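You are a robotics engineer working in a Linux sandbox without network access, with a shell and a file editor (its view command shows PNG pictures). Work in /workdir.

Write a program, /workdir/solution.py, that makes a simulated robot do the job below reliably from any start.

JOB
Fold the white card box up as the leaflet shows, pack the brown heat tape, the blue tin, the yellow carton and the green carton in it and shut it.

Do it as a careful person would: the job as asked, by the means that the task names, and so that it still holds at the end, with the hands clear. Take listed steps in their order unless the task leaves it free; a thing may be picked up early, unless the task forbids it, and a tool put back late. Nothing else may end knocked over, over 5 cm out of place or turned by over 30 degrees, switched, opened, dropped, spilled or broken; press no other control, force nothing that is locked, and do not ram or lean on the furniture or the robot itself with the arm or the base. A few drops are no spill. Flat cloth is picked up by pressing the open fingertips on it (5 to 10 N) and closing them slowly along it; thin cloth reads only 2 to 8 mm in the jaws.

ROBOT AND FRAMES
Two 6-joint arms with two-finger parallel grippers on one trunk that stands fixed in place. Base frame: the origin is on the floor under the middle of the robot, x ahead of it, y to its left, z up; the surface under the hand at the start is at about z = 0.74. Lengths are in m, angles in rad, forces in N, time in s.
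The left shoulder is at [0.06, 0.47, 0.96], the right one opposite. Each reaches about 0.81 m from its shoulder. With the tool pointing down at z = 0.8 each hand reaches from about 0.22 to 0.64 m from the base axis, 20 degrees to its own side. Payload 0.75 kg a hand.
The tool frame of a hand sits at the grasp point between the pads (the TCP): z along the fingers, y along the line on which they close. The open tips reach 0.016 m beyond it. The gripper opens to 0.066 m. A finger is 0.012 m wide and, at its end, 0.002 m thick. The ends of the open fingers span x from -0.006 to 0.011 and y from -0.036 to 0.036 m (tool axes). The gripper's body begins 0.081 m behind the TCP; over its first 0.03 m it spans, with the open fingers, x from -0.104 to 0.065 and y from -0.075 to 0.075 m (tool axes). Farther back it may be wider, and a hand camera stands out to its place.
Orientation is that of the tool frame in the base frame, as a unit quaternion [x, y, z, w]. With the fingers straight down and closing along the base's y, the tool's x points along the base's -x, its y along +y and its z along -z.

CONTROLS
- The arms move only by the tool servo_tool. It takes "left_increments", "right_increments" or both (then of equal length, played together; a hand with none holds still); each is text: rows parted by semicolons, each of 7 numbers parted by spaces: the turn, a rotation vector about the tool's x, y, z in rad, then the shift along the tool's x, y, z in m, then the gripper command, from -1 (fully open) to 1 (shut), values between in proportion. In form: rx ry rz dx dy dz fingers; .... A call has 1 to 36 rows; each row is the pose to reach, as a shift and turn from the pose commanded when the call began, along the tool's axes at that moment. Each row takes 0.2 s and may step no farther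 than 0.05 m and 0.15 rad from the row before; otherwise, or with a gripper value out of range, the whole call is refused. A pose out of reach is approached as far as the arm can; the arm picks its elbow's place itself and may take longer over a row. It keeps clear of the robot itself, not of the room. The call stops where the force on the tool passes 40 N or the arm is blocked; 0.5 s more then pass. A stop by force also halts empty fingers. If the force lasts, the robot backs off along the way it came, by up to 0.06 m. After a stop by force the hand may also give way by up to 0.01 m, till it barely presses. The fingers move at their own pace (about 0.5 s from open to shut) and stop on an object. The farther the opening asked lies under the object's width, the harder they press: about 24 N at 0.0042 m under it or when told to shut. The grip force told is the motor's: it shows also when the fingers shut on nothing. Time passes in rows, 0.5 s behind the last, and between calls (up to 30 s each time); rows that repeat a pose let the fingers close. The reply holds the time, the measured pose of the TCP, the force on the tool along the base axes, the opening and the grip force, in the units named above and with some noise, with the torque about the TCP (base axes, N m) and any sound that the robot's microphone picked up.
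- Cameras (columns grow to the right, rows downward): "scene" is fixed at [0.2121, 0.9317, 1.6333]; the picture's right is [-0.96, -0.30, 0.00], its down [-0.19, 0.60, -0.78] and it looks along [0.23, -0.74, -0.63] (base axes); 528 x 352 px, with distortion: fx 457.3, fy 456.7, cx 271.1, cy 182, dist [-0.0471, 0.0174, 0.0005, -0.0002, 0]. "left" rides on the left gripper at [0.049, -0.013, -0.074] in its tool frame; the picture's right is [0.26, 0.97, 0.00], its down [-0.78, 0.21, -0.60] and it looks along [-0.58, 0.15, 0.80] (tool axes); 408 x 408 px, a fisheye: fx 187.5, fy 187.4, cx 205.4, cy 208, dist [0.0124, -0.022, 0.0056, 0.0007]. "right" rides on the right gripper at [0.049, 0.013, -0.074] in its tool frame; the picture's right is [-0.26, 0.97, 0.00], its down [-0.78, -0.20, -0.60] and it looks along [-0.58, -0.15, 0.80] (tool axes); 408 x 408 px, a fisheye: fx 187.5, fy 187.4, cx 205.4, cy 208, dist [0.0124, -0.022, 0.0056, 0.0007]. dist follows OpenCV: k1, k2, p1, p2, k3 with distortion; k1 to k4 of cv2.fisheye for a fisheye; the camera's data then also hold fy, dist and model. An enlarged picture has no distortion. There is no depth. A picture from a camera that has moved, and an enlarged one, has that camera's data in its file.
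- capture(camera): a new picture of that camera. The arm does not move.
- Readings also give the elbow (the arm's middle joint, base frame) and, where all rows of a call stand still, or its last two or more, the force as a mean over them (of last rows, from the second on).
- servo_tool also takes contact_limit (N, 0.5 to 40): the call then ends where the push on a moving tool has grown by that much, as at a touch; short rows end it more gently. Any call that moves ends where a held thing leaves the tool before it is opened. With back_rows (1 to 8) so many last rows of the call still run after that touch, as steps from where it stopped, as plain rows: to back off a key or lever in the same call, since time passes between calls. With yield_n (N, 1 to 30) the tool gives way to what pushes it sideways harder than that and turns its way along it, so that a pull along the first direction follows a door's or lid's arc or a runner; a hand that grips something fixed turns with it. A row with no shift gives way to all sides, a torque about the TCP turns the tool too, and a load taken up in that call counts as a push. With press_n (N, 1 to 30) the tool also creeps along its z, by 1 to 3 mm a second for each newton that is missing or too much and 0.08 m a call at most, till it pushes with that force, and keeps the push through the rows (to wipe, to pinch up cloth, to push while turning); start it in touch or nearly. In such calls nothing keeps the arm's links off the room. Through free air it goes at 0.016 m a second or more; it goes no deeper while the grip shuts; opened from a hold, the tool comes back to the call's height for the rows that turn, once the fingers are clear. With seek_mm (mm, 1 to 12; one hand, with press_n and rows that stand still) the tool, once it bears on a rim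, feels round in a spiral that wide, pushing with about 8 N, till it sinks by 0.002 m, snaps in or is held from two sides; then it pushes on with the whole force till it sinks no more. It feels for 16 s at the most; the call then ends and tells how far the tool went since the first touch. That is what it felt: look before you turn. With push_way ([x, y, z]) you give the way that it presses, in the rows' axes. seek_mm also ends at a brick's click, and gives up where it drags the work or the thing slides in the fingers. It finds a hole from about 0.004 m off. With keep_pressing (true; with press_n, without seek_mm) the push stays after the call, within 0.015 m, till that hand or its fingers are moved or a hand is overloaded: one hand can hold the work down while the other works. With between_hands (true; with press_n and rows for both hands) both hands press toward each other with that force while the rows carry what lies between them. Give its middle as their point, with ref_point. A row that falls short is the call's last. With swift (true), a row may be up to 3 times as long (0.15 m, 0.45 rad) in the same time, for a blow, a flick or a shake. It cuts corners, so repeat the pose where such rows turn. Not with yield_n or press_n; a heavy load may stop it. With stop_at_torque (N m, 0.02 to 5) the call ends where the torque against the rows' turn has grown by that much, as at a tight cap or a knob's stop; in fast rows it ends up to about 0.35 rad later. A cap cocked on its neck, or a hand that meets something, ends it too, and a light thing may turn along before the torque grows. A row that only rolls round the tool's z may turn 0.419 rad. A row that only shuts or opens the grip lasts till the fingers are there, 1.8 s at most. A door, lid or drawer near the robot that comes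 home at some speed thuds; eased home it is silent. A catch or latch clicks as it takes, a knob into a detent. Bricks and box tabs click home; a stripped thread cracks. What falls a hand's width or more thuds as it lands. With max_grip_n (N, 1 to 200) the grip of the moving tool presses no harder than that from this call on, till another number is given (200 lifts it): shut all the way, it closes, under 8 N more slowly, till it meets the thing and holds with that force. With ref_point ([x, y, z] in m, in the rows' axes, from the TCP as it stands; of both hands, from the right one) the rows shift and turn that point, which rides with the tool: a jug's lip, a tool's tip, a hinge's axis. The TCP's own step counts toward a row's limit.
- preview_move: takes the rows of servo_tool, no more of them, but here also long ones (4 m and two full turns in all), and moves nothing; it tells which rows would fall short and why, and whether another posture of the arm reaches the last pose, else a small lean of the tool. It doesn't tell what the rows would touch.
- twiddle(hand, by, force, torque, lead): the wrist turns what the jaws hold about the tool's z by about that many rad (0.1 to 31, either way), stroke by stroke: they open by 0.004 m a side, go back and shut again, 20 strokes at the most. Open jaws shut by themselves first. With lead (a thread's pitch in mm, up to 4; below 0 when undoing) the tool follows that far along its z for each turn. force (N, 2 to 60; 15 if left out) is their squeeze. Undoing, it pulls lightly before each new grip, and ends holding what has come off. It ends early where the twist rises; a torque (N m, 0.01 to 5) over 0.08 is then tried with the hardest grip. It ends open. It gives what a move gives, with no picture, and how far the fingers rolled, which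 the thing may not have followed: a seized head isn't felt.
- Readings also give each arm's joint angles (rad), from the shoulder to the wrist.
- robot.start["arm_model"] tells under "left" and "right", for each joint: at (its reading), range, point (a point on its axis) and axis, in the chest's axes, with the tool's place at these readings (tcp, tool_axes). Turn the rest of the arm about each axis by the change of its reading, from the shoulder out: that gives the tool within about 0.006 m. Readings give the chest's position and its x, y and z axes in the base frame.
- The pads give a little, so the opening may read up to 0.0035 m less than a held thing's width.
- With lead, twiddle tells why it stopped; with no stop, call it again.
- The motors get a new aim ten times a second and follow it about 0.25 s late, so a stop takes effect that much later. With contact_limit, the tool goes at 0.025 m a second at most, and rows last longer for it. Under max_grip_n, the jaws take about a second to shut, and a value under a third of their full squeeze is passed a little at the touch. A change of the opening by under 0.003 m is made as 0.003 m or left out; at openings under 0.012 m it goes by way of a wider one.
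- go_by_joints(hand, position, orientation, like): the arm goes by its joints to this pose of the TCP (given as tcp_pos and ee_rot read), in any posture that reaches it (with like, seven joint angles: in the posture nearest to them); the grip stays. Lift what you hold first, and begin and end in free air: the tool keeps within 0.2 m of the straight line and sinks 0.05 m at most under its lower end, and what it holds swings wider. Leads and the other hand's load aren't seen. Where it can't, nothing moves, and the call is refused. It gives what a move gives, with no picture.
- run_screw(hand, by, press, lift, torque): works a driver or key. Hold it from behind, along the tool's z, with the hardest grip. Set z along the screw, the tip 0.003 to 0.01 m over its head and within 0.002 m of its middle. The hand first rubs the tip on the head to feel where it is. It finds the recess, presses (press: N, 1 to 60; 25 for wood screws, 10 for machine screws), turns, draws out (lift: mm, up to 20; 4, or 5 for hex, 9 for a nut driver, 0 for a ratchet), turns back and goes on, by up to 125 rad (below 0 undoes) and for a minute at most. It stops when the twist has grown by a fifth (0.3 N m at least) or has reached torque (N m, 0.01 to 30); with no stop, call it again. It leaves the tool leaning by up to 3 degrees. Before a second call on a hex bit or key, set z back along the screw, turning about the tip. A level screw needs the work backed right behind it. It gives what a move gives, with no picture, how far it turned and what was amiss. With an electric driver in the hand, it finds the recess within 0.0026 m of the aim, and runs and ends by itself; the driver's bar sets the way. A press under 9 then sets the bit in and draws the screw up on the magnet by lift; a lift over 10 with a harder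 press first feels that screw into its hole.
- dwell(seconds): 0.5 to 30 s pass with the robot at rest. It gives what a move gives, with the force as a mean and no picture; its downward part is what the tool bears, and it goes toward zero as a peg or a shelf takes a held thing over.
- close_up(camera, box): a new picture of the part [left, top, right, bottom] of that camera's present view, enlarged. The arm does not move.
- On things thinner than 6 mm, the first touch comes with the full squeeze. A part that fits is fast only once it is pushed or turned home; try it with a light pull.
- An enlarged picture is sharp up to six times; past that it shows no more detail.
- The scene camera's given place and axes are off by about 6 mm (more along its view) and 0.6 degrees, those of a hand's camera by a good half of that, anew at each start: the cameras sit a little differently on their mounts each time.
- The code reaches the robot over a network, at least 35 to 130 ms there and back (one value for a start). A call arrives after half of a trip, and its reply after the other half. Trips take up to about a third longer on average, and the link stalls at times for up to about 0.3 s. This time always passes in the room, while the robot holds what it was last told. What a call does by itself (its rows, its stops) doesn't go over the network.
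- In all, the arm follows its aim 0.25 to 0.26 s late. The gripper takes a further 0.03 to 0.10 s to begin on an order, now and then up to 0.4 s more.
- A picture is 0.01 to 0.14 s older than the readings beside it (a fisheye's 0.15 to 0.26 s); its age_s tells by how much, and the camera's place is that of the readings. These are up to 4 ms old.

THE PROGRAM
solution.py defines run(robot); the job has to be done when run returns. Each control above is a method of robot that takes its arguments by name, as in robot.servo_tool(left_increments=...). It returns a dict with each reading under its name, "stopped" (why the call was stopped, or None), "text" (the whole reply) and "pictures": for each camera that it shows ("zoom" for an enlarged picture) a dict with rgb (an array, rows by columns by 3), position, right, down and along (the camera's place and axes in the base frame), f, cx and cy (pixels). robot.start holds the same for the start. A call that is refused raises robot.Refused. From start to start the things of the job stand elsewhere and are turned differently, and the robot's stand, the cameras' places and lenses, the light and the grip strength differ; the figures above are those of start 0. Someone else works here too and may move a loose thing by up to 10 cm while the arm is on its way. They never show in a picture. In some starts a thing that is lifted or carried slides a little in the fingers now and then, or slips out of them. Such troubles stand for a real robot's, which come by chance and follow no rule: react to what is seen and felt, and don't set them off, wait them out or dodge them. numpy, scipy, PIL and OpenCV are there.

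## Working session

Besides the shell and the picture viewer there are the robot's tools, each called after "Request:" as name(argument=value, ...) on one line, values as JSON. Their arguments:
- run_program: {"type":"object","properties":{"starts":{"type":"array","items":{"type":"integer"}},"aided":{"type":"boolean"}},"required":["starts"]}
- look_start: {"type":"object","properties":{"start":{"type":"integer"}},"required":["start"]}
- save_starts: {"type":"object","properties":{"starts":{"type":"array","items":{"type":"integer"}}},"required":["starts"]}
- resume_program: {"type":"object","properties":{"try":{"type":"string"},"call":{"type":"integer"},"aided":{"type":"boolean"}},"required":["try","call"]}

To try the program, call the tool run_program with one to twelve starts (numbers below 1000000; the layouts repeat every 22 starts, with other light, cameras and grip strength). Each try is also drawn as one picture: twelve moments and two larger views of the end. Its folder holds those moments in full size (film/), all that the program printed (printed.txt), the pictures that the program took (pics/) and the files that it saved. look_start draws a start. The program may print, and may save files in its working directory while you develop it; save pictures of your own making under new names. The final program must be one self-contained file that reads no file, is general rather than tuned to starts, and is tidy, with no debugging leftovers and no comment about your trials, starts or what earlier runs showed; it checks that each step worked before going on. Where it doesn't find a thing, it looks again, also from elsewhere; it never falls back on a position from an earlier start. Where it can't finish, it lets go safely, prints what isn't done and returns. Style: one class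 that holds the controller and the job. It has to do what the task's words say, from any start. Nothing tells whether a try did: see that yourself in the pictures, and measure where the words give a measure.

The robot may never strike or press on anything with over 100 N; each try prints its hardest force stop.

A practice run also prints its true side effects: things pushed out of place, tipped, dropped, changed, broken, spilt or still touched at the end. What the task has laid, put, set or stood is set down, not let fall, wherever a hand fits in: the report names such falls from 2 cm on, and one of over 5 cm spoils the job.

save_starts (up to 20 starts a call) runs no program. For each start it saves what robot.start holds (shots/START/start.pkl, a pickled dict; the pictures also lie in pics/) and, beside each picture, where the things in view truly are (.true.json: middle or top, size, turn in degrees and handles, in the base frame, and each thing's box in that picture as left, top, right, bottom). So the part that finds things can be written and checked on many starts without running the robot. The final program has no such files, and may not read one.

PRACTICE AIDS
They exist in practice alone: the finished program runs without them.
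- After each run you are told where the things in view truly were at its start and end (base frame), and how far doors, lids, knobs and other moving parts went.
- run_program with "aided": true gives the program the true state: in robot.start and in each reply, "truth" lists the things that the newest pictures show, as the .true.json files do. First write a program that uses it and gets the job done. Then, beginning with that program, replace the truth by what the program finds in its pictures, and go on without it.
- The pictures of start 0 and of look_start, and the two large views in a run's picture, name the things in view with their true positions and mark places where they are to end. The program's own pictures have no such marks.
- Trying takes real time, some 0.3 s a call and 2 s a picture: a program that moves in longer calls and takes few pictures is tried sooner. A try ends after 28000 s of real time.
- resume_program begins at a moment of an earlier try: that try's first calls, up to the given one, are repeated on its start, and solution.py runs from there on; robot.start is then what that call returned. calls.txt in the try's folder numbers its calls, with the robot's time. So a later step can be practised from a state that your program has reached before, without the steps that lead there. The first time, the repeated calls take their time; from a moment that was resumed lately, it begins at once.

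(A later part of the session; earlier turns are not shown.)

```bash
cd /workdir && cat src/a_base.py
```

```text
import re
import time
from types import SimpleNamespace

import cv2
import numpy as np
from scipy.spatial.transform import Rotation

MM, DEG = 1e-3, np.pi / 180
X, Y, Z = np.eye(3)
HANDS = ('left', 'right')
OTHER = {'left': 'right', 'right': 'left'}
SIDE = {'left': 1, 'right': -1}
TABLE_Z = 0.74


# ---------------------------------------------------------------- poses

def unit(v):
    v = np.asarray(v, float)
    return v / np.linalg.norm(v, axis=-1, keepdims=True)


def turn(vector):
    return cv2.Rodrigues(np.asarray(vector, float))[0]


def rotvec(T):
    return Rotation.from_matrix(T[:3, :3]).as_rotvec()


def pose(R=None, p=(0, 0, 0)):
    T = np.eye(4)
    if R is not None:
        T[:3, :3] = R
    T[:3, 3] = p
    return T


def shift(v):
    return pose(None, v)


def inv(T):
    return pose(T[:3, :3].T, -T[:3, :3].T @ T[:3, 3])


def apply(T, points):
    return np.asarray(points, float) @ T[:3, :3].T + T[:3, 3]


def about(point, axis, angle):
    R = turn(np.asarray(axis, float) * angle)
    return pose(R, point - R @ point)


def gap(A, B):
    """Shift and turn that lead from pose A to pose B."""
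    return np.r_[B[:3, 3] - A[:3, 3], rotvec(B @ inv(A))]


def blend(A, B, t):
    g = t * gap(A, B)
    return pose(turn(g[3:]) @ A[:3, :3], A[:3, 3] + g[:3])


def axes(z, x):
    """Tool axes with the fingers along z and the camera's side of the hand towards x."""
    z = unit(z)
    x = unit(x - z * np.dot(x, z))
    return np.c_[x, np.cross(z, x), z]


def wrap(angle):
    return (angle + np.pi) % (2 * np.pi) - np.pi


# ---------------------------------------------------------------- arms

JOINTS = [0, 1, 3, 4, 5, 6]
STIFFNESS = np.array([48, 200, 205, 20, 37, 14.0])
JAW_MAX = 66 * MM
TIP = np.array([3.6, 0, 16]) * MM


def make_arm(model, chest):
    at, limits, point, axis = (np.array(model[key], float)[JOINTS] for key in ('at', 'range', 'point', 'axis'))
    tool = pose(Rotation.from_matrix(np.array(model['tool_axes']).T).as_matrix(), model['tcp'])
    return SimpleNamespace(at=at, limits=limits, point=apply(chest, point), tool=chest @ tool,
                           axis=np.array([unit(chest[:3, :3] @ a) for a in axis]))


def forward(arm, q):
    """Tool pose, Jacobian and the joints' places at these joint angles."""
    T, directions, points = np.eye(4), [], []
    for point, axis, angle in zip(arm.point, arm.axis, q - arm.at):
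        directions.append(T[:3, :3] @ axis)
        points.append(T[:3, :3] @ point + T[:3, 3])
        T = T @ about(point, axis, angle)
    T, directions, points = T @ arm.tool, np.array(directions), np.array(points)
    return T, np.vstack([np.cross(directions, T[:3, 3] - points).T, directions.T]), points


def servo_lag(arm, q, sense):
    """How far each joint's aim has to lead it, against sag and against friction in the given sense."""
    T, _, points = forward(arm, q)
    out = np.array([np.cos(q[0]) * X + np.sin(q[0]) * np.cross(arm.axis[0], X)])[0]
    levers = (np.array([points[2], points[3], points[4], T[:3, 3]]) - points[1]) @ out
    load = levers @ (6.4, 4.4, 5.9, 3.2)
    sag = np.array([0, 0.73 - 0.16 * load, 0.08, 0, 0, 0])
    return (sag + sense * np.array([0.26, 0.26 + 0.06 * load, 0.38, 0.12, 0.12, 0.25])) * DEG


def finger_corners(side, opening):
    """Corners of one finger in the tool's axes."""
    rings = ((16, -1.3, 8.5, 0, 2), (-36, -19.3, 19.4, 4.9, 24), (-50, -30, 30, 6, 27), (-81, -22, 22, 6, 27))
    return np.array([(x * MM, side * (opening / 2 + y * MM), z * MM)
                     for z, *edge in rings for x in edge[:2] for y in edge[2:]])


def finger_points(opening, sides=(1, -1)):
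    """Points along the edges of the fingers' wedges, in the tool's axes."""
    rings = np.array([finger_corners(side, opening).reshape(4, 4, 3) for side in sides])
    t = np.linspace(0, 1, 27)[:, None, None, None]
    return (rings[:, 0] + t * (rings[:, 1] - rings[:, 0])).reshape(-1, 3)


def make_hand_body():
    """Points that fill the gripper's rail, its two camera housings and its palm, in the tool's axes."""
    blocks = (((-30, 30), (-75, 75), (-110, -81)), ((-106, -55), (-22, 22), (-135, -84)),
              ((30, 65), (-25, 25), (-100, -66)), ((-40, 40), (-40, 40), (-200, -110)), ((-30, 30), (-55, 55), (-81, -45)))
    grids = [np.meshgrid(*[np.linspace(a, b, (b - a) // 16 + 2) for a, b in block]) for block in blocks]
    return np.concatenate([np.reshape(grid, (3, -1)).T for grid in grids]) * MM


HAND_BODY = make_hand_body()


def finger_rims(opening):
    """Points on the fingertips' outline as the hand's camera sees it, with the direction of each."""
    points, directions = [], []
    for s in (1, -1):
        near, far = (np.array([x * MM, s * opening / 2, 16 * MM]) for x in (8.5, -1.3))
        for start, way, first, last, sense in ((near + s * 2 * MM * Y, (0.21, s * 0.42, -1), 2, 26, s),
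                                               (far, (-0.346, s * 0.095, -1), 2, 40, -s), (near, -X, 1.5, 8.3, -s)):
            points += [start + np.array(way) * t * MM for t in np.linspace(first, last, 14)]
            directions += [sense * unit(way)] * 14
    return np.array(points), np.array(directions)


# ---------------------------------------------------------------- cameras

def make_view(picture):
    rgb = np.asarray(picture['rgb'])
    frame = Rotation.from_matrix(np.c_[picture['right'], picture['down'], picture['along']]).as_matrix()
    return SimpleNamespace(rgb=rgb, size=np.array(rgb.shape[1::-1]), told=pose(frame, picture['position']),
                           f=np.array([picture['f'], picture.get('fy', picture['f'])]),
                           centre=np.array([picture['cx'], picture['cy']]),
                           dist=np.asarray(picture.get('dist', np.zeros(5)), float),
                           fisheye=picture.get('model') == 'fisheye')


def project(view, camera, points):
    P = apply(inv(camera), points)
    k, xy = view.dist, P[..., :2]
    if view.fisheye:
        r = np.maximum(np.linalg.norm(xy, axis=-1, keepdims=True), 1e-9)
        a = np.arctan2(r, P[..., 2:])
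        b = np.minimum(a, 1.4) ** 2
        xy = xy / r * a * (1 + b * (k[0] + b * (k[1] + b * (k[2] + b * k[3]))))
    else:
        xy = xy / np.maximum(P[..., 2:], 1e-3)
        r2 = np.minimum((xy ** 2).sum(-1, keepdims=True), 1.5)
        xy = xy * (1 + r2 * (k[0] + r2 * (k[1] + r2 * k[4]))) + 2 * xy * (xy @ k[[3, 2]])[..., None] + r2 * k[[3, 2]]
    return xy * view.f + view.centre


def project_with_slope(view, camera, points):
    pixels = project(view, camera, points)
    return pixels, np.stack([(project(view, camera, points + 1e-5 * e) - pixels) / 1e-5 for e in (X, Y, Z)], 2)


def shows(view, pixels, margin=3):
    inside = ((pixels > margin) & (pixels < view.size - 1 - margin)).all(-1)
    if view.fisheye:
        inside &= np.linalg.norm(pixels - view.centre, axis=-1) < 0.5 * view.size[0] + 10 - margin
    return inside


def sample(image, pixels):
    grid = pixels.reshape(len(pixels), -1, 2).astype(np.float32)
    values = cv2.remap(image, grid, None, cv2.INTER_LINEAR, borderMode=cv2.BORDER_REPLICATE)
    return values.reshape(pixels.shape[:-1] + image.shape[2:])


def plan_view(view, camera, centre, half, cell):
    """A level grid about a point, its pixels in the picture, and which of them are free to see."""
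    steps = np.arange(-half, half + 1) * cell
    grid = centre + np.stack([*np.meshgrid(steps, steps), np.zeros((len(steps),) * 2)], -1)
    pixels = project(view, camera, grid)
    return grid, pixels, shows(view, pixels) & (sample(view.mask, pixels) == 0)


def cast(points, eye, height):
    """Where the rays from the eye through these points meet a level plane."""
    return (eye + (points - eye) * (height - eye[2]) / np.minimum(points[:, 2:] - eye[2], -1e-3))[:, :2]


def best_match(image, kernel):
    """The greatest correlation with a kernel of odd size, and the cell that it is centred on."""
    padded = cv2.copyMakeBorder(image.astype(np.float32), *[len(kernel) // 2] * 4, cv2.BORDER_CONSTANT)
    score = cv2.matchTemplate(padded, kernel.astype(np.float32), cv2.TM_CCORR)
    return score.max(), np.unravel_index(score.argmax(), score.shape)


def find_falls(image, pixels, normals, reach, least, either=False):
    """Along each normal: the offset in pixels of the likeliest fall in the image, and its depth (0 for none)."""
    most = np.ceil(np.max(reach)) + 2
    offsets = np.arange(-most, most + 0.1, 0.5)
    along = normals[:, ::-1] * (1, -1)
    profile = sum(sample(image, (pixels + k * along)[:, None] + normals[:, None] * offsets[:, None]) for k in (-1, 0, 1)) / 3
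    fall, offsets = profile[:, :-4] - profile[:, 4:], offsets[3:-3]
    fall = np.where(np.reshape(either, (-1, 1)), np.abs(fall), fall)
    left, mid, right = fall[:, :-2], fall[:, 1:-1], fall[:, 2:]
    reach = np.reshape(reach, (-1, 1))
    peak = (mid >= left) & (mid > right) & (mid > least) & (np.abs(offsets) <= reach)
    rows, best = np.arange(len(pixels)), (peak * np.minimum(mid, 4 * least) * np.exp(-(offsets / reach) ** 2)).argmax(1)
    a, b, c = left[rows, best], mid[rows, best], right[rows, best]
    return offsets[best] + 0.25 * np.clip((c - a) / np.maximum(2 * b - a - c, 1e-6), -1, 1), b * peak[rows, best]


# ---------------------------------------------------------------- the box

CARD = 2.8 * MM
SIDE_U, EAR_V = 81.6 * MM, 68.4 * MM
FRONT = ('front', 'top', 'inner')
FRONT_HOLD = dict(u=0, v=-0.05, lean=40, opening=25 * MM, force=15)
FINGER_SPOTS = np.array([(138, 30, 0), (138, 55, 0), (126, -190, 0), (126, -213, 0), (0, 172, 0)]) * MM


def blank_panels():
    """name: (parent, point on its crease, way out from the crease, outline), in mm on the flat blank.

    u runs across the blank, v from the lid to the front wall; a name that ends in + lies at positive u."""
    def both(half):
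        return half + [(-u, v) for u, v in reversed(half)]

    panels = {
        'base': (None, (0, 0), (0, 1), both([(81.6, -71.6), (81.6, 71.6)])),
        'front': ('base', (0, 71.6), (0, 1), both([(82.3, 71.6), (82.3, 109.7)])),
        'top': ('front', (0, 109.7), (0, 1), both([(78.2, 109.7), (78.2, 116.4)])),
        'inner': ('top', (0, 116.4), (0, 1), both([(78.2, 116.4), (75.2, 151.5)])),
        'back': ('base', (0, -71.6), (0, -1), both([(81.3, -109.7), (81.3, -71.6)])),
        'lid': ('back', (0, -109.7), (0, -1), both([(77.3, -242.6), (77.3, -109.7)])),
        'flap': ('lid', (0, -242.6), (0, -1), both([(60.3, -271.9), (71.8, -242.6)])),
    }
    half = {
        'side': ('base', (81.6, 0), (1, 0), [(81.6, -68.4), (118.6, -68.4), (118.6, 68.4), (81.6, 68.4)]),
        'front ear': ('side', (100, 68.4), (0, 1),
                      [(84.1, 68.4), (116.8, 68.4), (116.8, 96.6), (106.8, 116.4), (84.1, 116.4)]),
        'back ear': ('side', (100, -68.4), (0, -1),
                     [(84.1, -113.2), (106.8, -113.2), (116.8, -93.2), (116.8, -68.4), (84.1, -68.4)]),
        'wing': ('lid', (77.3, -176), (1, 0), [(77.3, -235), (106.6, -223.9), (106.6, -148), (101, -136.9),
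                                               (94.7, -127.7), (88.4, -120.6), (83, -116.9), (77.3, -115.8)]),
    }
    for name, (parent, point, way, outline) in half.items():
        for s, mark in ((1, '+'), (-1, '-')):
            panels[name + mark] = (parent + mark if parent == 'side' else parent, (s * point[0], point[1]),
                                   (s * way[0], way[1]), [(s * u, v) for u, v in outline[::s]])
    return panels


def make_panels():
    """The box as rigid panels on creases; its frame sits in the middle of the base's thickness."""
    drawn = blank_panels()
    names = list(drawn)
    P = SimpleNamespace(names=names, index={name: i for i, name in enumerate(names)})
    P.parent = [P.index.get(p[0]) for p in drawn.values()]
    P.pivot = np.array([[*p[1], 0] for p in drawn.values()]) * MM
    P.way = np.array([[*p[2], 0] for p in drawn.values()], float)
    P.axis = np.cross(P.way, Z)
    P.outline = [np.array(p[3]) * MM for p in drawn.values()]
    P.outward = [np.array([unit((b - a)[::-1] * (1, -1)) for a, b in zip(o, np.roll(o, -1, 0))]) for o in P.outline]
    P.moved_by = np.zeros((len(names),) * 2)
    for i in range(1, len(names)):
        P.moved_by[i] = P.moved_by[P.parent[i]]
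        P.moved_by[i, i] = 1
    return P


PANELS = make_panels()


def covers(i, points, grow=0.0):
    outward = PANELS.outward[i]
    return (points[:, :2] @ outward.T - (PANELS.outline[i] * outward).sum(1) < grow).all(1)


def make_rims():
    """Points along the panels' rims on the flat blank; those on a crease name the panel that turns about it."""
    lines = [(i, a, b) for i, o in enumerate(PANELS.outline) for a, b in zip(o, np.roll(o, -1, 0))]
    for u in (26.4, -62.6):
        slot = np.array([(u, 62.6), (u, 67.2), (u + 36.2, 67.2), (u + 36.2, 62.6)]) * MM
        lines += [(0, a, b) for a, b in zip(slot, np.roll(slot, -1, 0))]
        lines.append((PANELS.index['inner'], np.array([u + 33, 154.5]) * MM, np.array([u + 3, 154.5]) * MM))
    rims = []
    for i, a, b in lines:
        along, n = unit(b - a), max(1, int(np.linalg.norm(b - a) / (4 * MM)))
        for p in a + (b - a) * ((np.arange(n) + 0.5) / n)[:, None]:
            beyond = (p + 0.5 * MM * along[::-1] * (1, -1))[None]
            across = [j for j in range(len(PANELS.names)) if j != i and covers(j, beyond)[0]]
            crease = 0 if not across else i if PANELS.parent[i] == across[0] else across[0]
            if not (0.15 < p[1] < 0.153 and 0.025 < abs(p[0]) < 0.064):
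                rims.append([i, crease, *p, 0, *along, 0])
    rims = np.array(rims)
    return SimpleNamespace(panel=rims[:, 0].astype(int), crease=rims[:, 1].astype(int), at=rims[:, 2:5], along=rims[:, 5:])


RIMS = make_rims()


def panel_frames(box, folds):
    """For each panel, the map from the flat blank to where it is now."""
    frames = [box]
    for i in range(1, len(PANELS.names)):
        frames.append(frames[PANELS.parent[i]] @ about(PANELS.pivot[i], PANELS.axis[i], folds[i]))
    return np.array(frames)


def hidden_by_box(frames, eye, points, own=None, grow=0.5 * MM):
    hidden = np.zeros(len(points), bool)
    for i, frame in enumerate(frames):
        back = inv(frame)
        e, p = apply(back, eye), apply(back, points)
        for w in (-0.45 * CARD, 0.45 * CARD):
            t = (w - e[2]) / (p[:, 2] - e[2] + 1e-12)
            hidden |= (t > 0) & (t < 0.998) & covers(i, e + t[:, None] * (p - e), grow) & (own != i)
    return hidden


def seen_rims(frames, eye, only=None):
    """The box's visible outlines: cut rims of the faces that look at the eye, and creases that turn away from it.

    Gives their places, directions along and outward, panels, and whether card lies against card there."""
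    pivots = np.einsum('nij,nj->ni', frames[:, :3, :3], PANELS.pivot) + frames[:, :3, 3]
    heights = ((eye - pivots) * frames[:, :3, 2]).sum(1)
    turns_away = heights * heights[[0] + PANELS.parent[1:]] < 0
    pick = (RIMS.crease == 0) | (RIMS.crease == RIMS.panel) & turns_away[RIMS.panel]
    if only is not None:
        pick &= only[RIMS.panel]
    panel, cut = RIMS.panel[pick], RIMS.crease[pick] == 0
    R = frames[panel, :3, :3]
    points = np.einsum('nij,nj->ni', R, RIMS.at[pick]) + frames[panel, :3, 3]
    along = np.einsum('nij,nj->ni', R, RIMS.along[pick])
    rays, beyond = unit(points - eye), np.cross(along, R[:, :, 2])
    outward = unit(np.cross(along, rays))
    outward *= np.sign((outward * beyond).sum(1))[:, None]
    points = points + np.where(cut[:, None], np.sign(heights[panel])[:, None] * R[:, :, 2], outward) * CARD / 2
    seen = ~hidden_by_box(frames, eye, points + ~cut[:, None] * outward * 1.5 * MM, panel)
    seen &= np.abs((rays * R[:, :, 2]).sum(1)) > 0.04
    flutes = cut & ((rays * beyond).sum(1) < -0.25)
    faint = ~flutes & hidden_by_box(frames, eye, points + 2 * MM * outward + rays, panel)
    return points[seen], along[seen], outward[seen], panel[seen], faint[seen]


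def distance_to_box(frames, points):
    """How near the nearest of these points comes to the card."""
    least = np.inf
    for frame, outline, outward in zip(frames, PANELS.outline, PANELS.outward):
        p = apply(inv(frame), points)
        beside = np.maximum((p[:, :2] @ outward.T - (outline * outward).sum(1)).max(1), 0)
        least = min(least, np.hypot(beside, np.maximum(np.abs(p[:, 2]) - CARD / 2, 0)).min())
    return least


# ---------------------------------------------------------------- the things to pack

ITEM_HEIGHT, CARRY, ITEM_GRIP = 16 * MM, 47 * MM, 18


def make_items():
    """Each with its outline (x along its length), its place in the box, and a test of its colour.

    The tests take log(red / green) and log(green / blue) against the white card and are positive on the thing."""
    def yellowish(r, g):
        return g - 0.62 - 3 * np.maximum(r - 0.2, 0)

    circle = np.array([(np.cos(a), np.sin(a)) for a in np.arange(20) * np.pi / 10])
    square = np.array([(1, 1), (-1, 1), (-1, -1), (1, -1)])
    listed = (('brown heat tape', circle, (47, 47), 30, (-31, -35), lambda r, g: np.minimum(r - 0.26, -yellowish(r, g))),
              ('blue tin', circle, (45, 45), 0, (32, -36), lambda r, g: np.minimum(-r - 0.14, 0.02 - g)),
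              ('yellow carton', square, (56, 34), 0, (-33, 23), lambda r, g: yellowish(r, g) / 3),
              ('green carton', square, (62, 38), 0, (33, 23), lambda r, g: np.minimum(-r - 0.08, g - 0.04)))
    return [SimpleNamespace(name=name, round=shape is circle, outline=shape * size * MM / 2, width=size[1] * MM,
                            hole=hole * MM, slot=np.array(slot) * MM, colour=colour, pose=None)
            for name, shape, size, hole, slot, colour in listed]


def item_corners(item, place, height=0.0):
    return apply(place, np.c_[item.outline, np.full(len(item.outline), height)])


def distance_to_item(item, points, place=None):
    p = apply(inv(item.pose if place is None else place), points)
    if item.round:
        beside = np.linalg.norm(p[:, :2], axis=1) - item.width / 2
    else:
        beside = (np.abs(p[:, :2]) - item.outline[0]).max(1)
    return np.maximum(beside, p[:, 2] - ITEM_HEIGHT).min()
```

```bash
cd /workdir && cat src/b_ctrl.py
```

```text
# ---------------------------------------------------------------- what is estimated from pictures

def make_state():
    """Slots of the estimated state, and the spread of each before anything is seen."""
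    spreads = {'box': [0.5, 0.5, 0.2 * MM, 0.1 * DEG, 0.1 * DEG, 3], 'folds': [0.3 * DEG] * len(PANELS.names),
               'jitter': [0.3 * MM] * 3 + [0.08 * DEG] * 3}
    for hand in HANDS:
        spreads[hand] = [0.8 * DEG] * 3 + [1.8 * DEG] * 3 + [4 * MM] * 3 + [0.2 * DEG] * 3 + [2 * MM] * 2
        spreads[hand + ' mount'] = [3.5 * MM] * 3 + [0.35 * DEG] * 3
    ends = np.cumsum([len(s) for s in spreads.values()])
    slots = {name: np.arange(end - len(s), end) for (name, s), end in zip(spreads.items(), ends)}
    return slots, np.concatenate(list(spreads.values()))


SLOT, SPREAD = make_state()


def nudged(T, by):
    return pose(turn(by[3:]) @ T[:3, :3], T[:3, 3] + by[:3])


class Trouble(Exception):
    """Something that the job cannot get past."""


class Setback(Trouble):
    """Something after which the step can be tried again."""


class BoxPacker:
    def __init__(self, robot):
        self.robot = robot
        start = robot.start
        chest = pose(Rotation.from_matrix(np.array(start['chest axes']).T).as_matrix(), start['chest position'])
        self.arm = {h: make_arm(start['arm_model'][h], chest) for h in HANDS}
        self.x, self.cov = np.zeros(len(SPREAD)), np.diag(SPREAD ** 2)
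        self.q, self.opening, self.aim, self.plan, self.asked = {}, {}, {}, {}, {}
        self.sense, self.rested, self.trim, self.push = {}, {}, {}, {}
        self.white, self.items, self.heard = {}, make_items(), ''
        self.place, self.carrying = None, False
        self.take(start)
        self.mount = {}
        for h in HANDS:
            self.start_from_rest(h)
            self.mount[h] = inv(self.aim[h]) @ make_view(start['pictures'][h]).told

    # ------------------------------------------------------------ kinematics with the estimated errors

    def take(self, reply):
        """Keep a reply; the joint angles are refined with the steadier reading of the tool."""
        self.reply = reply
        self.heard += ' '.join(re.findall(r'heard:(.*)', reply.get('text', '')))
        for h in HANDS:
            told = pose(Rotation.from_quat(reply[h + '_ee_rot']).as_matrix(), reply[h + '_tcp_pos'])
            self.q[h] = self.joints_near(h, told, np.array(reply[h + '_joint angles'])[JOINTS])
            self.opening[h] = max(reply[h + '_grip_width'], 0)

    def joints_near(self, hand, told, q):
        T, J, _ = forward(self.arm[hand], q)
        weight = np.array([1 / (0.2 * MM)] * 3 + [1 / (0.06 * DEG)] * 3) ** 2
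        return q + np.linalg.solve(J.T @ (J * weight[:, None]) + np.eye(6) / (0.06 * DEG) ** 2, J.T @ (weight * gap(T, told)))

    def true_tool(self, hand, q, x=None):
        errors = (self.x if x is None else x)[SLOT[hand]]
        T, J, points = forward(self.arm[hand], q + errors[:6])
        T[:3, 3] += errors[6:9] + errors[12] * unit(points[2] - points[1]) + errors[13] * unit(points[4] - points[2])
        return about(np.array([0.35, 0, TABLE_Z]), errors[9:12], 1) @ T, J

    def tool(self, hand):
        return self.true_tool(hand, self.q[hand])[0]

    def solve(self, hand, target, q):
        """Joint angles near q that truly put the tool there, or None."""
        low, high = self.arm[hand].limits.T + np.array([[0.05], [-0.05]])
        low[2] = 0.3
        for _ in range(30):
            T, J = self.true_tool(hand, q)
            miss = gap(T, target)
            if np.abs(miss).max() < 3e-5:
                return q
            step = J.T @ np.linalg.solve(J @ J.T + 1e-5 * np.eye(6), miss)
            q = np.clip(q + step / max(1, np.abs(step).max() / 0.3), low, high)
        return q if np.abs(miss).max() < 1e-3 else None

    # ------------------------------------------------------------ moving

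    def route(self, hand, stops, speed, q=None):
        """Rows (joint angles, opening, push) through stops of (pose, opening, push); None if one is out of reach."""
        q = self.plan[hand] if q is None else q
        last, rows = (self.true_tool(hand, q)[0], self.asked[hand], self.push[hand]), []
        for stop in stops:
            g = gap(last[0], stop[0])
            n = int(np.ceil(max(np.linalg.norm(g[:3]) / (0.2 * speed), np.linalg.norm(g[3:]) / min(0.12, 1.2 * speed), 1e-3)))
            for t in np.arange(1, n + 1) / n:
                q = self.solve(hand, blend(last[0], stop[0], t), q)
                if q is None:
                    return None
                rows.append((q, (1 - t) * last[1] + t * stop[1], (1 - t) * last[2] + t * stop[2]))
            last = stop
        return rows

    def move(self, speed=0.06, hold=0, grip=200, braced=False, **stops):
        """Lead each named hand through its stops: a pose, or (pose, opening), or (pose, opening, push in N).

        With braced, the other hand, which holds the box down, leans against the sideways part of the push."""
        routes = {}
        for h, path in stops.items():
            full, opening = [], self.asked[h]
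            for stop in path if isinstance(path, list) else [path]:
                stop = stop if isinstance(stop, tuple) else (stop,)
                opening = stop[1] if len(stop) > 1 and stop[1] is not None else opening
                full.append((stop[0], opening, np.asarray(stop[2], float) if len(stop) > 2 else np.zeros(3)))
            routes[h] = self.route(h, full, speed)
            if routes[h] is None:
                raise Setback(f'the {h} hand cannot reach a place')
        if braced:
            other = OTHER[h]
            routes[other] = [(self.plan[other], self.asked[other], np.r_[-0.6 * push[:2], self.push[other][2]])
                             for _, _, push in routes[h]]
        self.play(routes, hold, max_grip_n=grip)

    def play(self, routes, hold=0, **options):
        count = max(len(rows) for rows in routes.values())
        aims = {}
        for h, rows in routes.items():
            aims[h] = []
            for q, opening, push in rows + rows[-1:] * (count - len(rows)):
                bend = forward(self.arm[h], q)[1][:3].T @ push / STIFFNESS
                travel = q + bend / 4 - self.rested[h]
                moving = np.abs(travel) > 0.06 * DEG
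                self.sense[h] = np.where(moving, np.sign(travel), self.sense[h])
                self.rested[h] = self.rested[h] + moving * travel
                lead = servo_lag(self.arm[h], q, self.sense[h]) + bend + self.trim[h]
                aims[h].append((forward(self.arm[h], q + lead)[0], opening))
            self.plan[h], self.asked[h], self.push[h] = rows[-1]
        steps, last = [], {h: self.aim[h] for h in aims}
        for k in range(count):
            sizes = [np.linalg.norm(gap(last[h], aims[h][k][0]).reshape(2, 3), axis=1) / (0.048, 0.145) for h in aims]
            n = max(1, int(np.ceil(np.max(sizes))))
            steps += [{h: (blend(last[h], aims[h][k][0], (i + 1) / n), aims[h][k][1]) for h in aims} for i in range(n)]
            last = {h: aims[h][k][0] for h in aims}
        steps += steps[-1:] * hold
        while steps:
            text, part = {}, steps[:36]
            for h in part[0]:
                rows = [(inv(self.aim[h]) @ step[h][0], 1 - 2 * np.clip(step[h][1] / JAW_MAX, 0, 1)) for step in part]
                text[h + '_increments'] = '; '.join(' '.join('%.6f' % v for v in (*rotvec(D), *D[:3, 3], grip)) for D, grip in rows)
                self.aim[h] = part[-1][h][0]
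            self.take(self.robot.servo_tool(**text, **options))
            self.after_call(aims)
            why, steps = self.reply['stopped'], steps[36:]
            if why and 'left the tool' in why and not self.carrying:
                idle = {h: (self.aim[h], self.asked[h]) for h in HANDS}
                steps = [{**idle, **step} for step in part[int(re.search(r'row (\d+)', why)[1]) - 1:] + steps]
                self.aim = {h: forward(self.arm[h], self.q[h])[0] for h in HANDS}
                steps.insert(0, {h: (blend(self.aim[h], T, 0.5), opening) for h, (T, opening) in steps[0].items()})
            elif why or 'short' in self.reply['text']:
                for h in HANDS:
                    self.start_from_rest(h)
                raise Setback(why or 'a move fell short')

    def start_from_rest(self, hand):
        self.aim[hand] = forward(self.arm[hand], self.q[hand])[0]
        self.plan[hand], self.rested[hand], self.asked[hand] = self.q[hand], self.q[hand], self.opening[hand]
        self.sense[hand], self.trim[hand], self.push[hand] = np.zeros(6), np.zeros(6), np.zeros(3)

    def after_call(self, aims):
        pass

    def joints_for(self, hand, target):
        """The joint angles for a pose with the elbow up and the wrist bent the usual way, or None."""
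        wrist = apply(target, -0.2 * Z) - self.arm[hand].point[1]
        waist = self.arm[hand].at[0] + np.sign(self.arm[hand].axis[0, 2]) * wrap(
            np.arctan2(wrist[1], wrist[0]) - np.arctan2(*(self.arm[hand].point[4] - self.arm[hand].point[1])[1::-1]))
        for swing, roll in ((0, 0), (0, 2), (0, -2), (1.3, 0), (-1.3, 0), (1.3, -2), (-1.3, 2), (2.3, -2), (-2.3, 2)):
            q = self.solve(hand, target, np.array([waist, 0.5, 1.4, swing, 1.0, roll]))
            if q is not None and q[4] > 0:
                return q
        return None

    def travel(self, hand, stops, hold=0):
        """Swing a hand through free air by its joints, through stops of (pose, opening)."""
        q, opening, rows = self.plan[hand], self.asked[hand], []
        for target, width in stops:
            end = self.joints_for(hand, target)
            if end is None:
                raise Setback(f'the {hand} hand cannot reach a place')
            shifted = np.linalg.norm(gap(self.true_tool(hand, q)[0], target)[:3])
            n = int(np.ceil(max(shifted / 0.04, np.abs(end - q).max() / 0.12, 1e-3)))
            rows += [(q + t * (end - q), opening + t * (width - opening), np.zeros(3)) for t in np.arange(1, n + 1) / n]
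            q, opening = end, width
        self.play({hand: rows}, hold, max_grip_n=200)

    def miss(self, hand):
        """Shift from where the fingertips are planned to be to where they are."""
        return apply(self.tool(hand), TIP) - apply(self.true_tool(hand, self.plan[hand])[0], TIP)

    def settle(self, *hands, within=0.8 * MM, tries=2):
        """In free air: learn what the joints still lack of the plan, and make it up."""
        for _ in range(tries):
            off = [h for h in hands if np.linalg.norm(self.miss(h)) > within]
            if not off:
                return
            for h in off:
                lack = self.plan[h] - self.q[h]
                sense = np.where(np.abs(lack) > 0.06 * DEG, np.sign(lack), self.sense[h])
                self.trim[h] += np.clip(lack, -DEG, DEG)
                self.sense[h] = sense
            self.play({h: [(self.plan[h], self.asked[h], self.push[h])] for h in off}, hold=1)

    def jaws(self, hold=1, **openings):
        self.play({h: [(self.plan[h], opening, self.push[h])] for h, opening in openings.items()}, hold)

    # ------------------------------------------------------------ seeing

    def box(self, x=None):
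        b = (self.x if x is None else x)[SLOT['box']]
        return pose(turn(Z * b[5]) @ turn((b[3], b[4], 0)), (b[0], b[1], TABLE_Z + CARD / 2 + b[2]))

    def frames(self):
        return panel_frames(self.box(), self.x[SLOT['folds']])

    def fold(self, name):
        """A crease's angle in degrees."""
        return self.x[SLOT['folds'][PANELS.index[name]]] / DEG

    def loosen(self, slots, spread):
        self.cov[slots, slots] += np.square(spread)

    def forget(self, slots, value, spread):
        slots = np.atleast_1d(slots)
        self.cov[slots, :] = self.cov[:, slots] = 0
        self.x[slots], self.cov[slots, slots] = value, np.square(spread)

    def expect(self, name, angle, spread):
        self.forget(SLOT['folds'][PANELS.index[name]], angle * DEG, spread * DEG)

    def camera(self, view, x=None):
        x = self.x if x is None else x
        mount = nudged(self.mount[view.hand], x[SLOT[view.hand + ' mount']])
        return nudged(self.true_tool(view.hand, view.q, x)[0], x[SLOT['jitter']]) @ mount

    def slopes(self, function, slots):
        """How a pose that depends on the state shifts and turns with these slots."""
        T, slopes = function(self.x), np.zeros((6, len(self.x)))
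        for i in slots:
            x = self.x.copy()
            x[i] += 1e-5
            slopes[:, i] = gap(T, function(x)) / 1e-5
        return slopes

    def picture(self, hand):
        return self.prepare(hand, self.robot.capture(camera=hand)['pictures'][hand])

    def prepare(self, hand, picture):
        self.forget(SLOT['jitter'], 0, SPREAD[SLOT['jitter']])
        view = make_view(picture)
        view.hand, view.q = hand, self.joints_near(hand, view.told @ inv(self.mount[hand]), self.q[hand])
        logs = cv2.GaussianBlur(np.log(view.rgb.astype(np.float32) + 6), (0, 0), 0.8)
        view.tint = logs[..., :2] - logs[..., 1:]
        view.card = cv2.GaussianBlur(np.log(view.rgb[..., 2].astype(np.float32) + 15), (0, 0), 0.7)
        view.mask = self.hand_mask(view, self.camera(view))
        return view

    def refine(self, measure, rounds):
        """Fold a picture into the state. measure(cov) gives offsets in pixels, their slopes and their weights."""
        prior, information, cov = self.x.copy(), np.linalg.inv(self.cov), self.cov
        for k in range(rounds):
            offsets, J, weights, reach = measure(cov, k)
            step = np.zeros(len(prior))
            for _ in range(4):
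                scale = np.maximum(reach / 4, 0.5)
                w = weights / (1 + ((offsets - J @ step) / scale) ** 2) / (1.5 * scale) ** 2
                H = information + J.T @ (J * w[:, None])
                step = np.linalg.solve(H, J.T @ (w * offsets) + information @ (prior - self.x))
            self.x = self.x + step
            cov = 0.3 * cov + 0.7 * np.linalg.inv(H)
        self.cov = np.linalg.inv(H)
        return offsets - J @ step, weights

    def fit_fingers(self, hand, view):
        """Find where the hand's camera sits from the outline of its own fingertips."""
        slots = SLOT[hand + ' mount']
        points, directions = finger_rims(self.opening[hand])
        dark = cv2.GaussianBlur(-view.rgb.mean(2).astype(np.float32), (0, 0), 0.8)

        def measure(cov, k):
            mount = nudged(self.mount[hand], self.x[slots])
            pixels, G = project_with_slope(view, mount, points)
            t = np.einsum('nij,nj->ni', G, directions)
            normals = t[:, ::-1] * (1, -1) / np.linalg.norm(t, axis=1)[:, None]
            reach = np.full(len(points), (36, 24, 16, 10, 6, 4, 3)[k])
            offsets, depth = find_falls(dark, pixels, normals, reach, 12)
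            g = np.einsum('ni,nij->nj', normals, G)
            J = np.zeros((len(points), len(self.x)))
            J[:, slots] = np.c_[-g, np.cross(g, points - mount[:3, 3])]
            return offsets, J, (depth > 0) * 1.0, reach

        rest, used = self.refine(measure, 7)
        return np.mean((np.abs(rest) < 1) & (used > 0))

    def hand_mask(self, view, camera):
        """Where the fingers and the other dark parts of the robot cover the picture."""
        mask = cv2.morphologyEx((view.rgb.max(2) < 60).astype(np.uint8), cv2.MORPH_OPEN, np.ones((9, 9)))
        for hand in HANDS:
            tool = self.true_tool(hand, view.q if hand == view.hand else self.q[hand])[0]
            for side in (1, -1):
                rings = apply(tool, finger_corners(side, self.opening[hand])).reshape(4, 4, 3)
                for a, b in zip(rings, rings[1:]):
                    for t in np.linspace(0, 0.75, 4):
                        corners = np.r_[a + t * (b - a), a + (t + 0.25) * (b - a)]
                        if apply(inv(camera), corners)[:, 2].min() > 0:
                            pixels = np.clip(project(view, camera, corners), -2000, 2000).astype(np.int32)
                            cv2.fillConvexPoly(mask, cv2.convexHull(pixels), 1)
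        return cv2.dilate(mask, np.ones((7, 7))).astype(np.float32)

    def rim_pixels(self, view, camera, frames, only=None):
        """The outlines that the picture should show, each with its normal and that normal's slope in space."""
        points, along, outward, panel, faint = seen_rims(frames, camera[:3, 3], only)
        pixels, G = project_with_slope(view, camera, points)
        t = np.einsum('nij,nj->ni', G, along)
        normals = unit(t[:, ::-1] * (1, -1))
        normals *= np.sign((normals * np.einsum('nij,nj->ni', G, outward)).sum(1))[:, None]
        keep = shows(view, pixels)
        if keep.any():
            keep &= sample(view.mask, pixels) == 0
        weight = np.minimum(1, np.linalg.norm(t, axis=1) * 4 * MM / 3) * np.where(faint, 0.4, 1)
        rims = dict(points=points, pixels=pixels, normals=normals, panel=panel, faint=faint, weight=weight,
                    slope=np.einsum('ni,nij->nj', normals, G))
        return SimpleNamespace(**{name: values[keep] for name, values in rims.items()})

    def search_box(self, view):
        """The pose on the table where the box's outline fits the picture best."""
        camera, cell, half = self.camera(view), 3 * MM, 105
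        centre = np.r_[camera[:2, 3], TABLE_Z]
        grid, pixels, free = plan_view(view, camera, centre, 150, cell)
        slope = np.stack(np.gradient(sample(view.card, pixels))[::-1], -1) * free[..., None]
        slope = cv2.GaussianBlur(slope / (np.linalg.norm(slope, axis=-1, keepdims=True) + 0.04), (0, 0), 1.4)
        found = []
        for yaw in np.arange(-70, 60, 2) * DEG:
            box = pose(turn(Z * yaw), centre + CARD / 2 * Z)
            points, _, outward, _, faint = seen_rims(panel_frames(box, self.x[SLOT['folds']]), camera[:3, 3])
            flat, beyond = (cast(p[~faint], camera[:3, 3], TABLE_Z) for p in (points, points + MM * outward))
            cells = np.clip(np.round((flat - centre[:2]) / cell).astype(int) + half, 0, 2 * half)
            kernel = np.zeros((2 * half + 1, 2 * half + 1, 2))
            np.add.at(kernel, (cells[:, 1], cells[:, 0]), unit(flat - beyond))
            score, where = best_match(slope, kernel)
            found.append((score, pose(box[:3, :3], grid[where] + CARD / 2 * Z)))
        return max(found, key=lambda f: f[0])[1]

    def fit_box(self, view, only=None, guess=None, rounds=8):
        """Fit the box's outlines to a picture, starting from a guessed pose; gives the share of them that was found."""
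        own = np.r_[SLOT[view.hand], SLOT[view.hand + ' mount'], SLOT['jitter']]
        eye_slopes = self.slopes(lambda x: self.camera(view, x), own)
        box_slopes = self.slopes(self.box, SLOT['box'])
        first_camera = self.camera(view)

        def measure(cov, k):
            camera, frames = self.camera(view), self.frames()
            rims = view.rims = self.rim_pixels(view, camera, frames, only)
            if not len(rims.points):
                return np.zeros(0), np.zeros((0, len(self.x))), np.zeros(0), np.zeros(0)
            g = rims.slope
            J = np.c_[-g, np.cross(g, rims.points - camera[:3, 3])] @ eye_slopes
            J -= np.c_[-g, np.cross(g, rims.points - frames[0, :3, 3])] @ box_slopes
            hinges = np.einsum('nij,nj->ni', frames[:, :3, :3], PANELS.axis)
            pivots = np.einsum('nij,nj->ni', frames[:, :3, :3], PANELS.pivot) + frames[:, :3, 3]
            levers = np.cross(hinges, rims.points[:, None] - pivots)
            J[:, SLOT['folds']] = (levers * g[:, None]).sum(2) * PANELS.moved_by[rims.panel]
            if guess is not None and k < 3:
                aimed = project(view, first_camera, apply(guess @ inv(frames[0]), rims.points))
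                return ((aimed - rims.pixels) * rims.normals).sum(1), J, rims.weight * 10, np.full(len(J), 600)
            reach = np.clip(2.5 * np.sqrt(((J @ cov) * J).sum(1)), 2, 25)
            if guess is not None:
                reach = np.maximum(reach, 14 * 0.7 ** (k - 3))
            offsets, depth = find_falls(view.card, rims.pixels, rims.normals, reach, 0.08, rims.faint)
            found = rims.pixels + rims.normals * offsets[:, None]
            return offsets, J, rims.weight * ((depth > 0) & shows(view, found) & (sample(view.mask, found) == 0)), reach

        rest, used = self.refine(measure, rounds + 4 * (guess is not None))
        view.hit = (np.abs(rest) < 1) & (used > 0)
        return view.hit @ view.rims.weight / (view.rims.weight.sum() + 3)

    def scan_fold(self, view, i):
        """Take for one crease the angle at which the picture best shows the panels that hang on it."""
        slot, camera, folds = SLOT['folds'][i], self.camera(view), self.x[SLOT['folds']].copy()
        expected, spread = self.x[slot], np.sqrt(self.cov[slot, slot])
        angles = np.arange(max(expected - 8 * spread, -20 * DEG), min(expected + 4 * spread, 150 * DEG), 1.5 * DEG)
        scores = -2 * np.log1p(((angles - expected) / spread) ** 2)
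        for k, folds[i] in enumerate(angles):
            rims = self.rim_pixels(view, camera, panel_frames(self.box(), folds), PANELS.moved_by[:, i] > 0)
            if len(rims.points):
                offsets, depth = find_falls(view.card, rims.pixels, rims.normals, 2.5, 0.06, rims.faint)
                scores[k] += rims.weight @ (np.minimum(depth / 0.2, 1) * np.exp(-(offsets / 1.5) ** 2) - 0.3)
        self.forget(slot, angles[scores.argmax()], 2 * DEG)

    def look(self, hand, slid=3 * MM):
        """Take a picture and learn from it where the box is now, and the angles that are in doubt."""
        view = self.picture(hand)
        self.loosen(SLOT['box'][[0, 1, 5]], slid * np.array([1, 1, 8]))
        before = self.x.copy(), self.cov.copy()
        doubtful = np.diag(self.cov)[SLOT['folds']] > (3.5 * DEG) ** 2
        guess = self.search_box(view) if slid > 30 * MM else None
        if doubtful.any():
            self.fit_box(view, PANELS.moved_by @ doubtful == 0, guess)
            for i in np.flatnonzero(doubtful):
                self.scan_fold(view, i)
        if self.fit_box(view, None, None if doubtful.any() else guess) < 0.45:
            self.x, self.cov = before
            raise Setback('the box is not where it was')
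        return view

    def learn_white(self, view):
        """The tint that the card has in this camera."""
        u, v = np.meshgrid(np.linspace(-0.07, 0.07, 15), np.linspace(-0.22, 0.05, 28))
        pixels = project(view, self.camera(view), apply(self.box(), np.c_[u.ravel(), v.ravel(), 0 * u.ravel()]))
        self.white[view.hand] = np.median(sample(view.tint, pixels)[shows(view, pixels) & (sample(view.mask, pixels) == 0)], 0)

    def see_item(self, view, item, centre, span):
        """The pose of a thing that lies level with this point and near it, and how well its colour fills its outline."""
        camera = self.camera(view)
        colour = np.clip(item.colour(*(view.tint - self.white[view.hand]).transpose(2, 0, 1)) / 0.05, -1, 1).astype(np.float32)
        place, top = shift(centre), centre[2] + ITEM_HEIGHT
        for cell, span, turns in ((3 * MM, span, np.arange(0, 180, 15)), (MM, 12 * MM, np.arange(-90, 90, 6)),
                                  (0.6 * MM, 3 * MM, np.arange(-6, 7, 1.5))):
            half = int(0.06 / cell)
            grid, pixels, free = plan_view(view, camera, np.r_[place[:2, 3], top], int(span / cell) + half, cell)
            image, found = np.where(free, sample(colour, pixels), -0.7 if cell > 2 * MM else 0), []
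            for angle in [0] if item.round else turns * DEG:
                turned = place @ pose(turn(Z * angle))
                corners = np.r_[item_corners(item, turned), item_corners(item, turned, ITEM_HEIGHT)]
                cells = (cast(corners, camera[:3, 3], top) - place[:2, 3]) / cell + half
                inside = np.zeros((2 * half + 1,) * 2, np.uint8)
                cv2.fillConvexPoly(inside, cv2.convexHull(np.round(16 * cells).astype(np.int32)), 1, shift=4)
                around = cv2.dilate(inside, np.ones((2 * int(7 * MM / cell) + 1,) * 2)) - inside
                if item.hole:
                    cv2.circle(inside, (half, half), int(item.hole / 2 / cell), 0, -1)
                score, where = best_match(image, inside / inside.sum() - around / around.sum())
                found.append((score, pose(turned[:3, :3], grid[where] - ITEM_HEIGHT * Z), inside))
            _, place, inside = max(found, key=lambda f: f[0])
        return place, best_match(np.maximum(image, 0), inside / inside.sum())[0]
```

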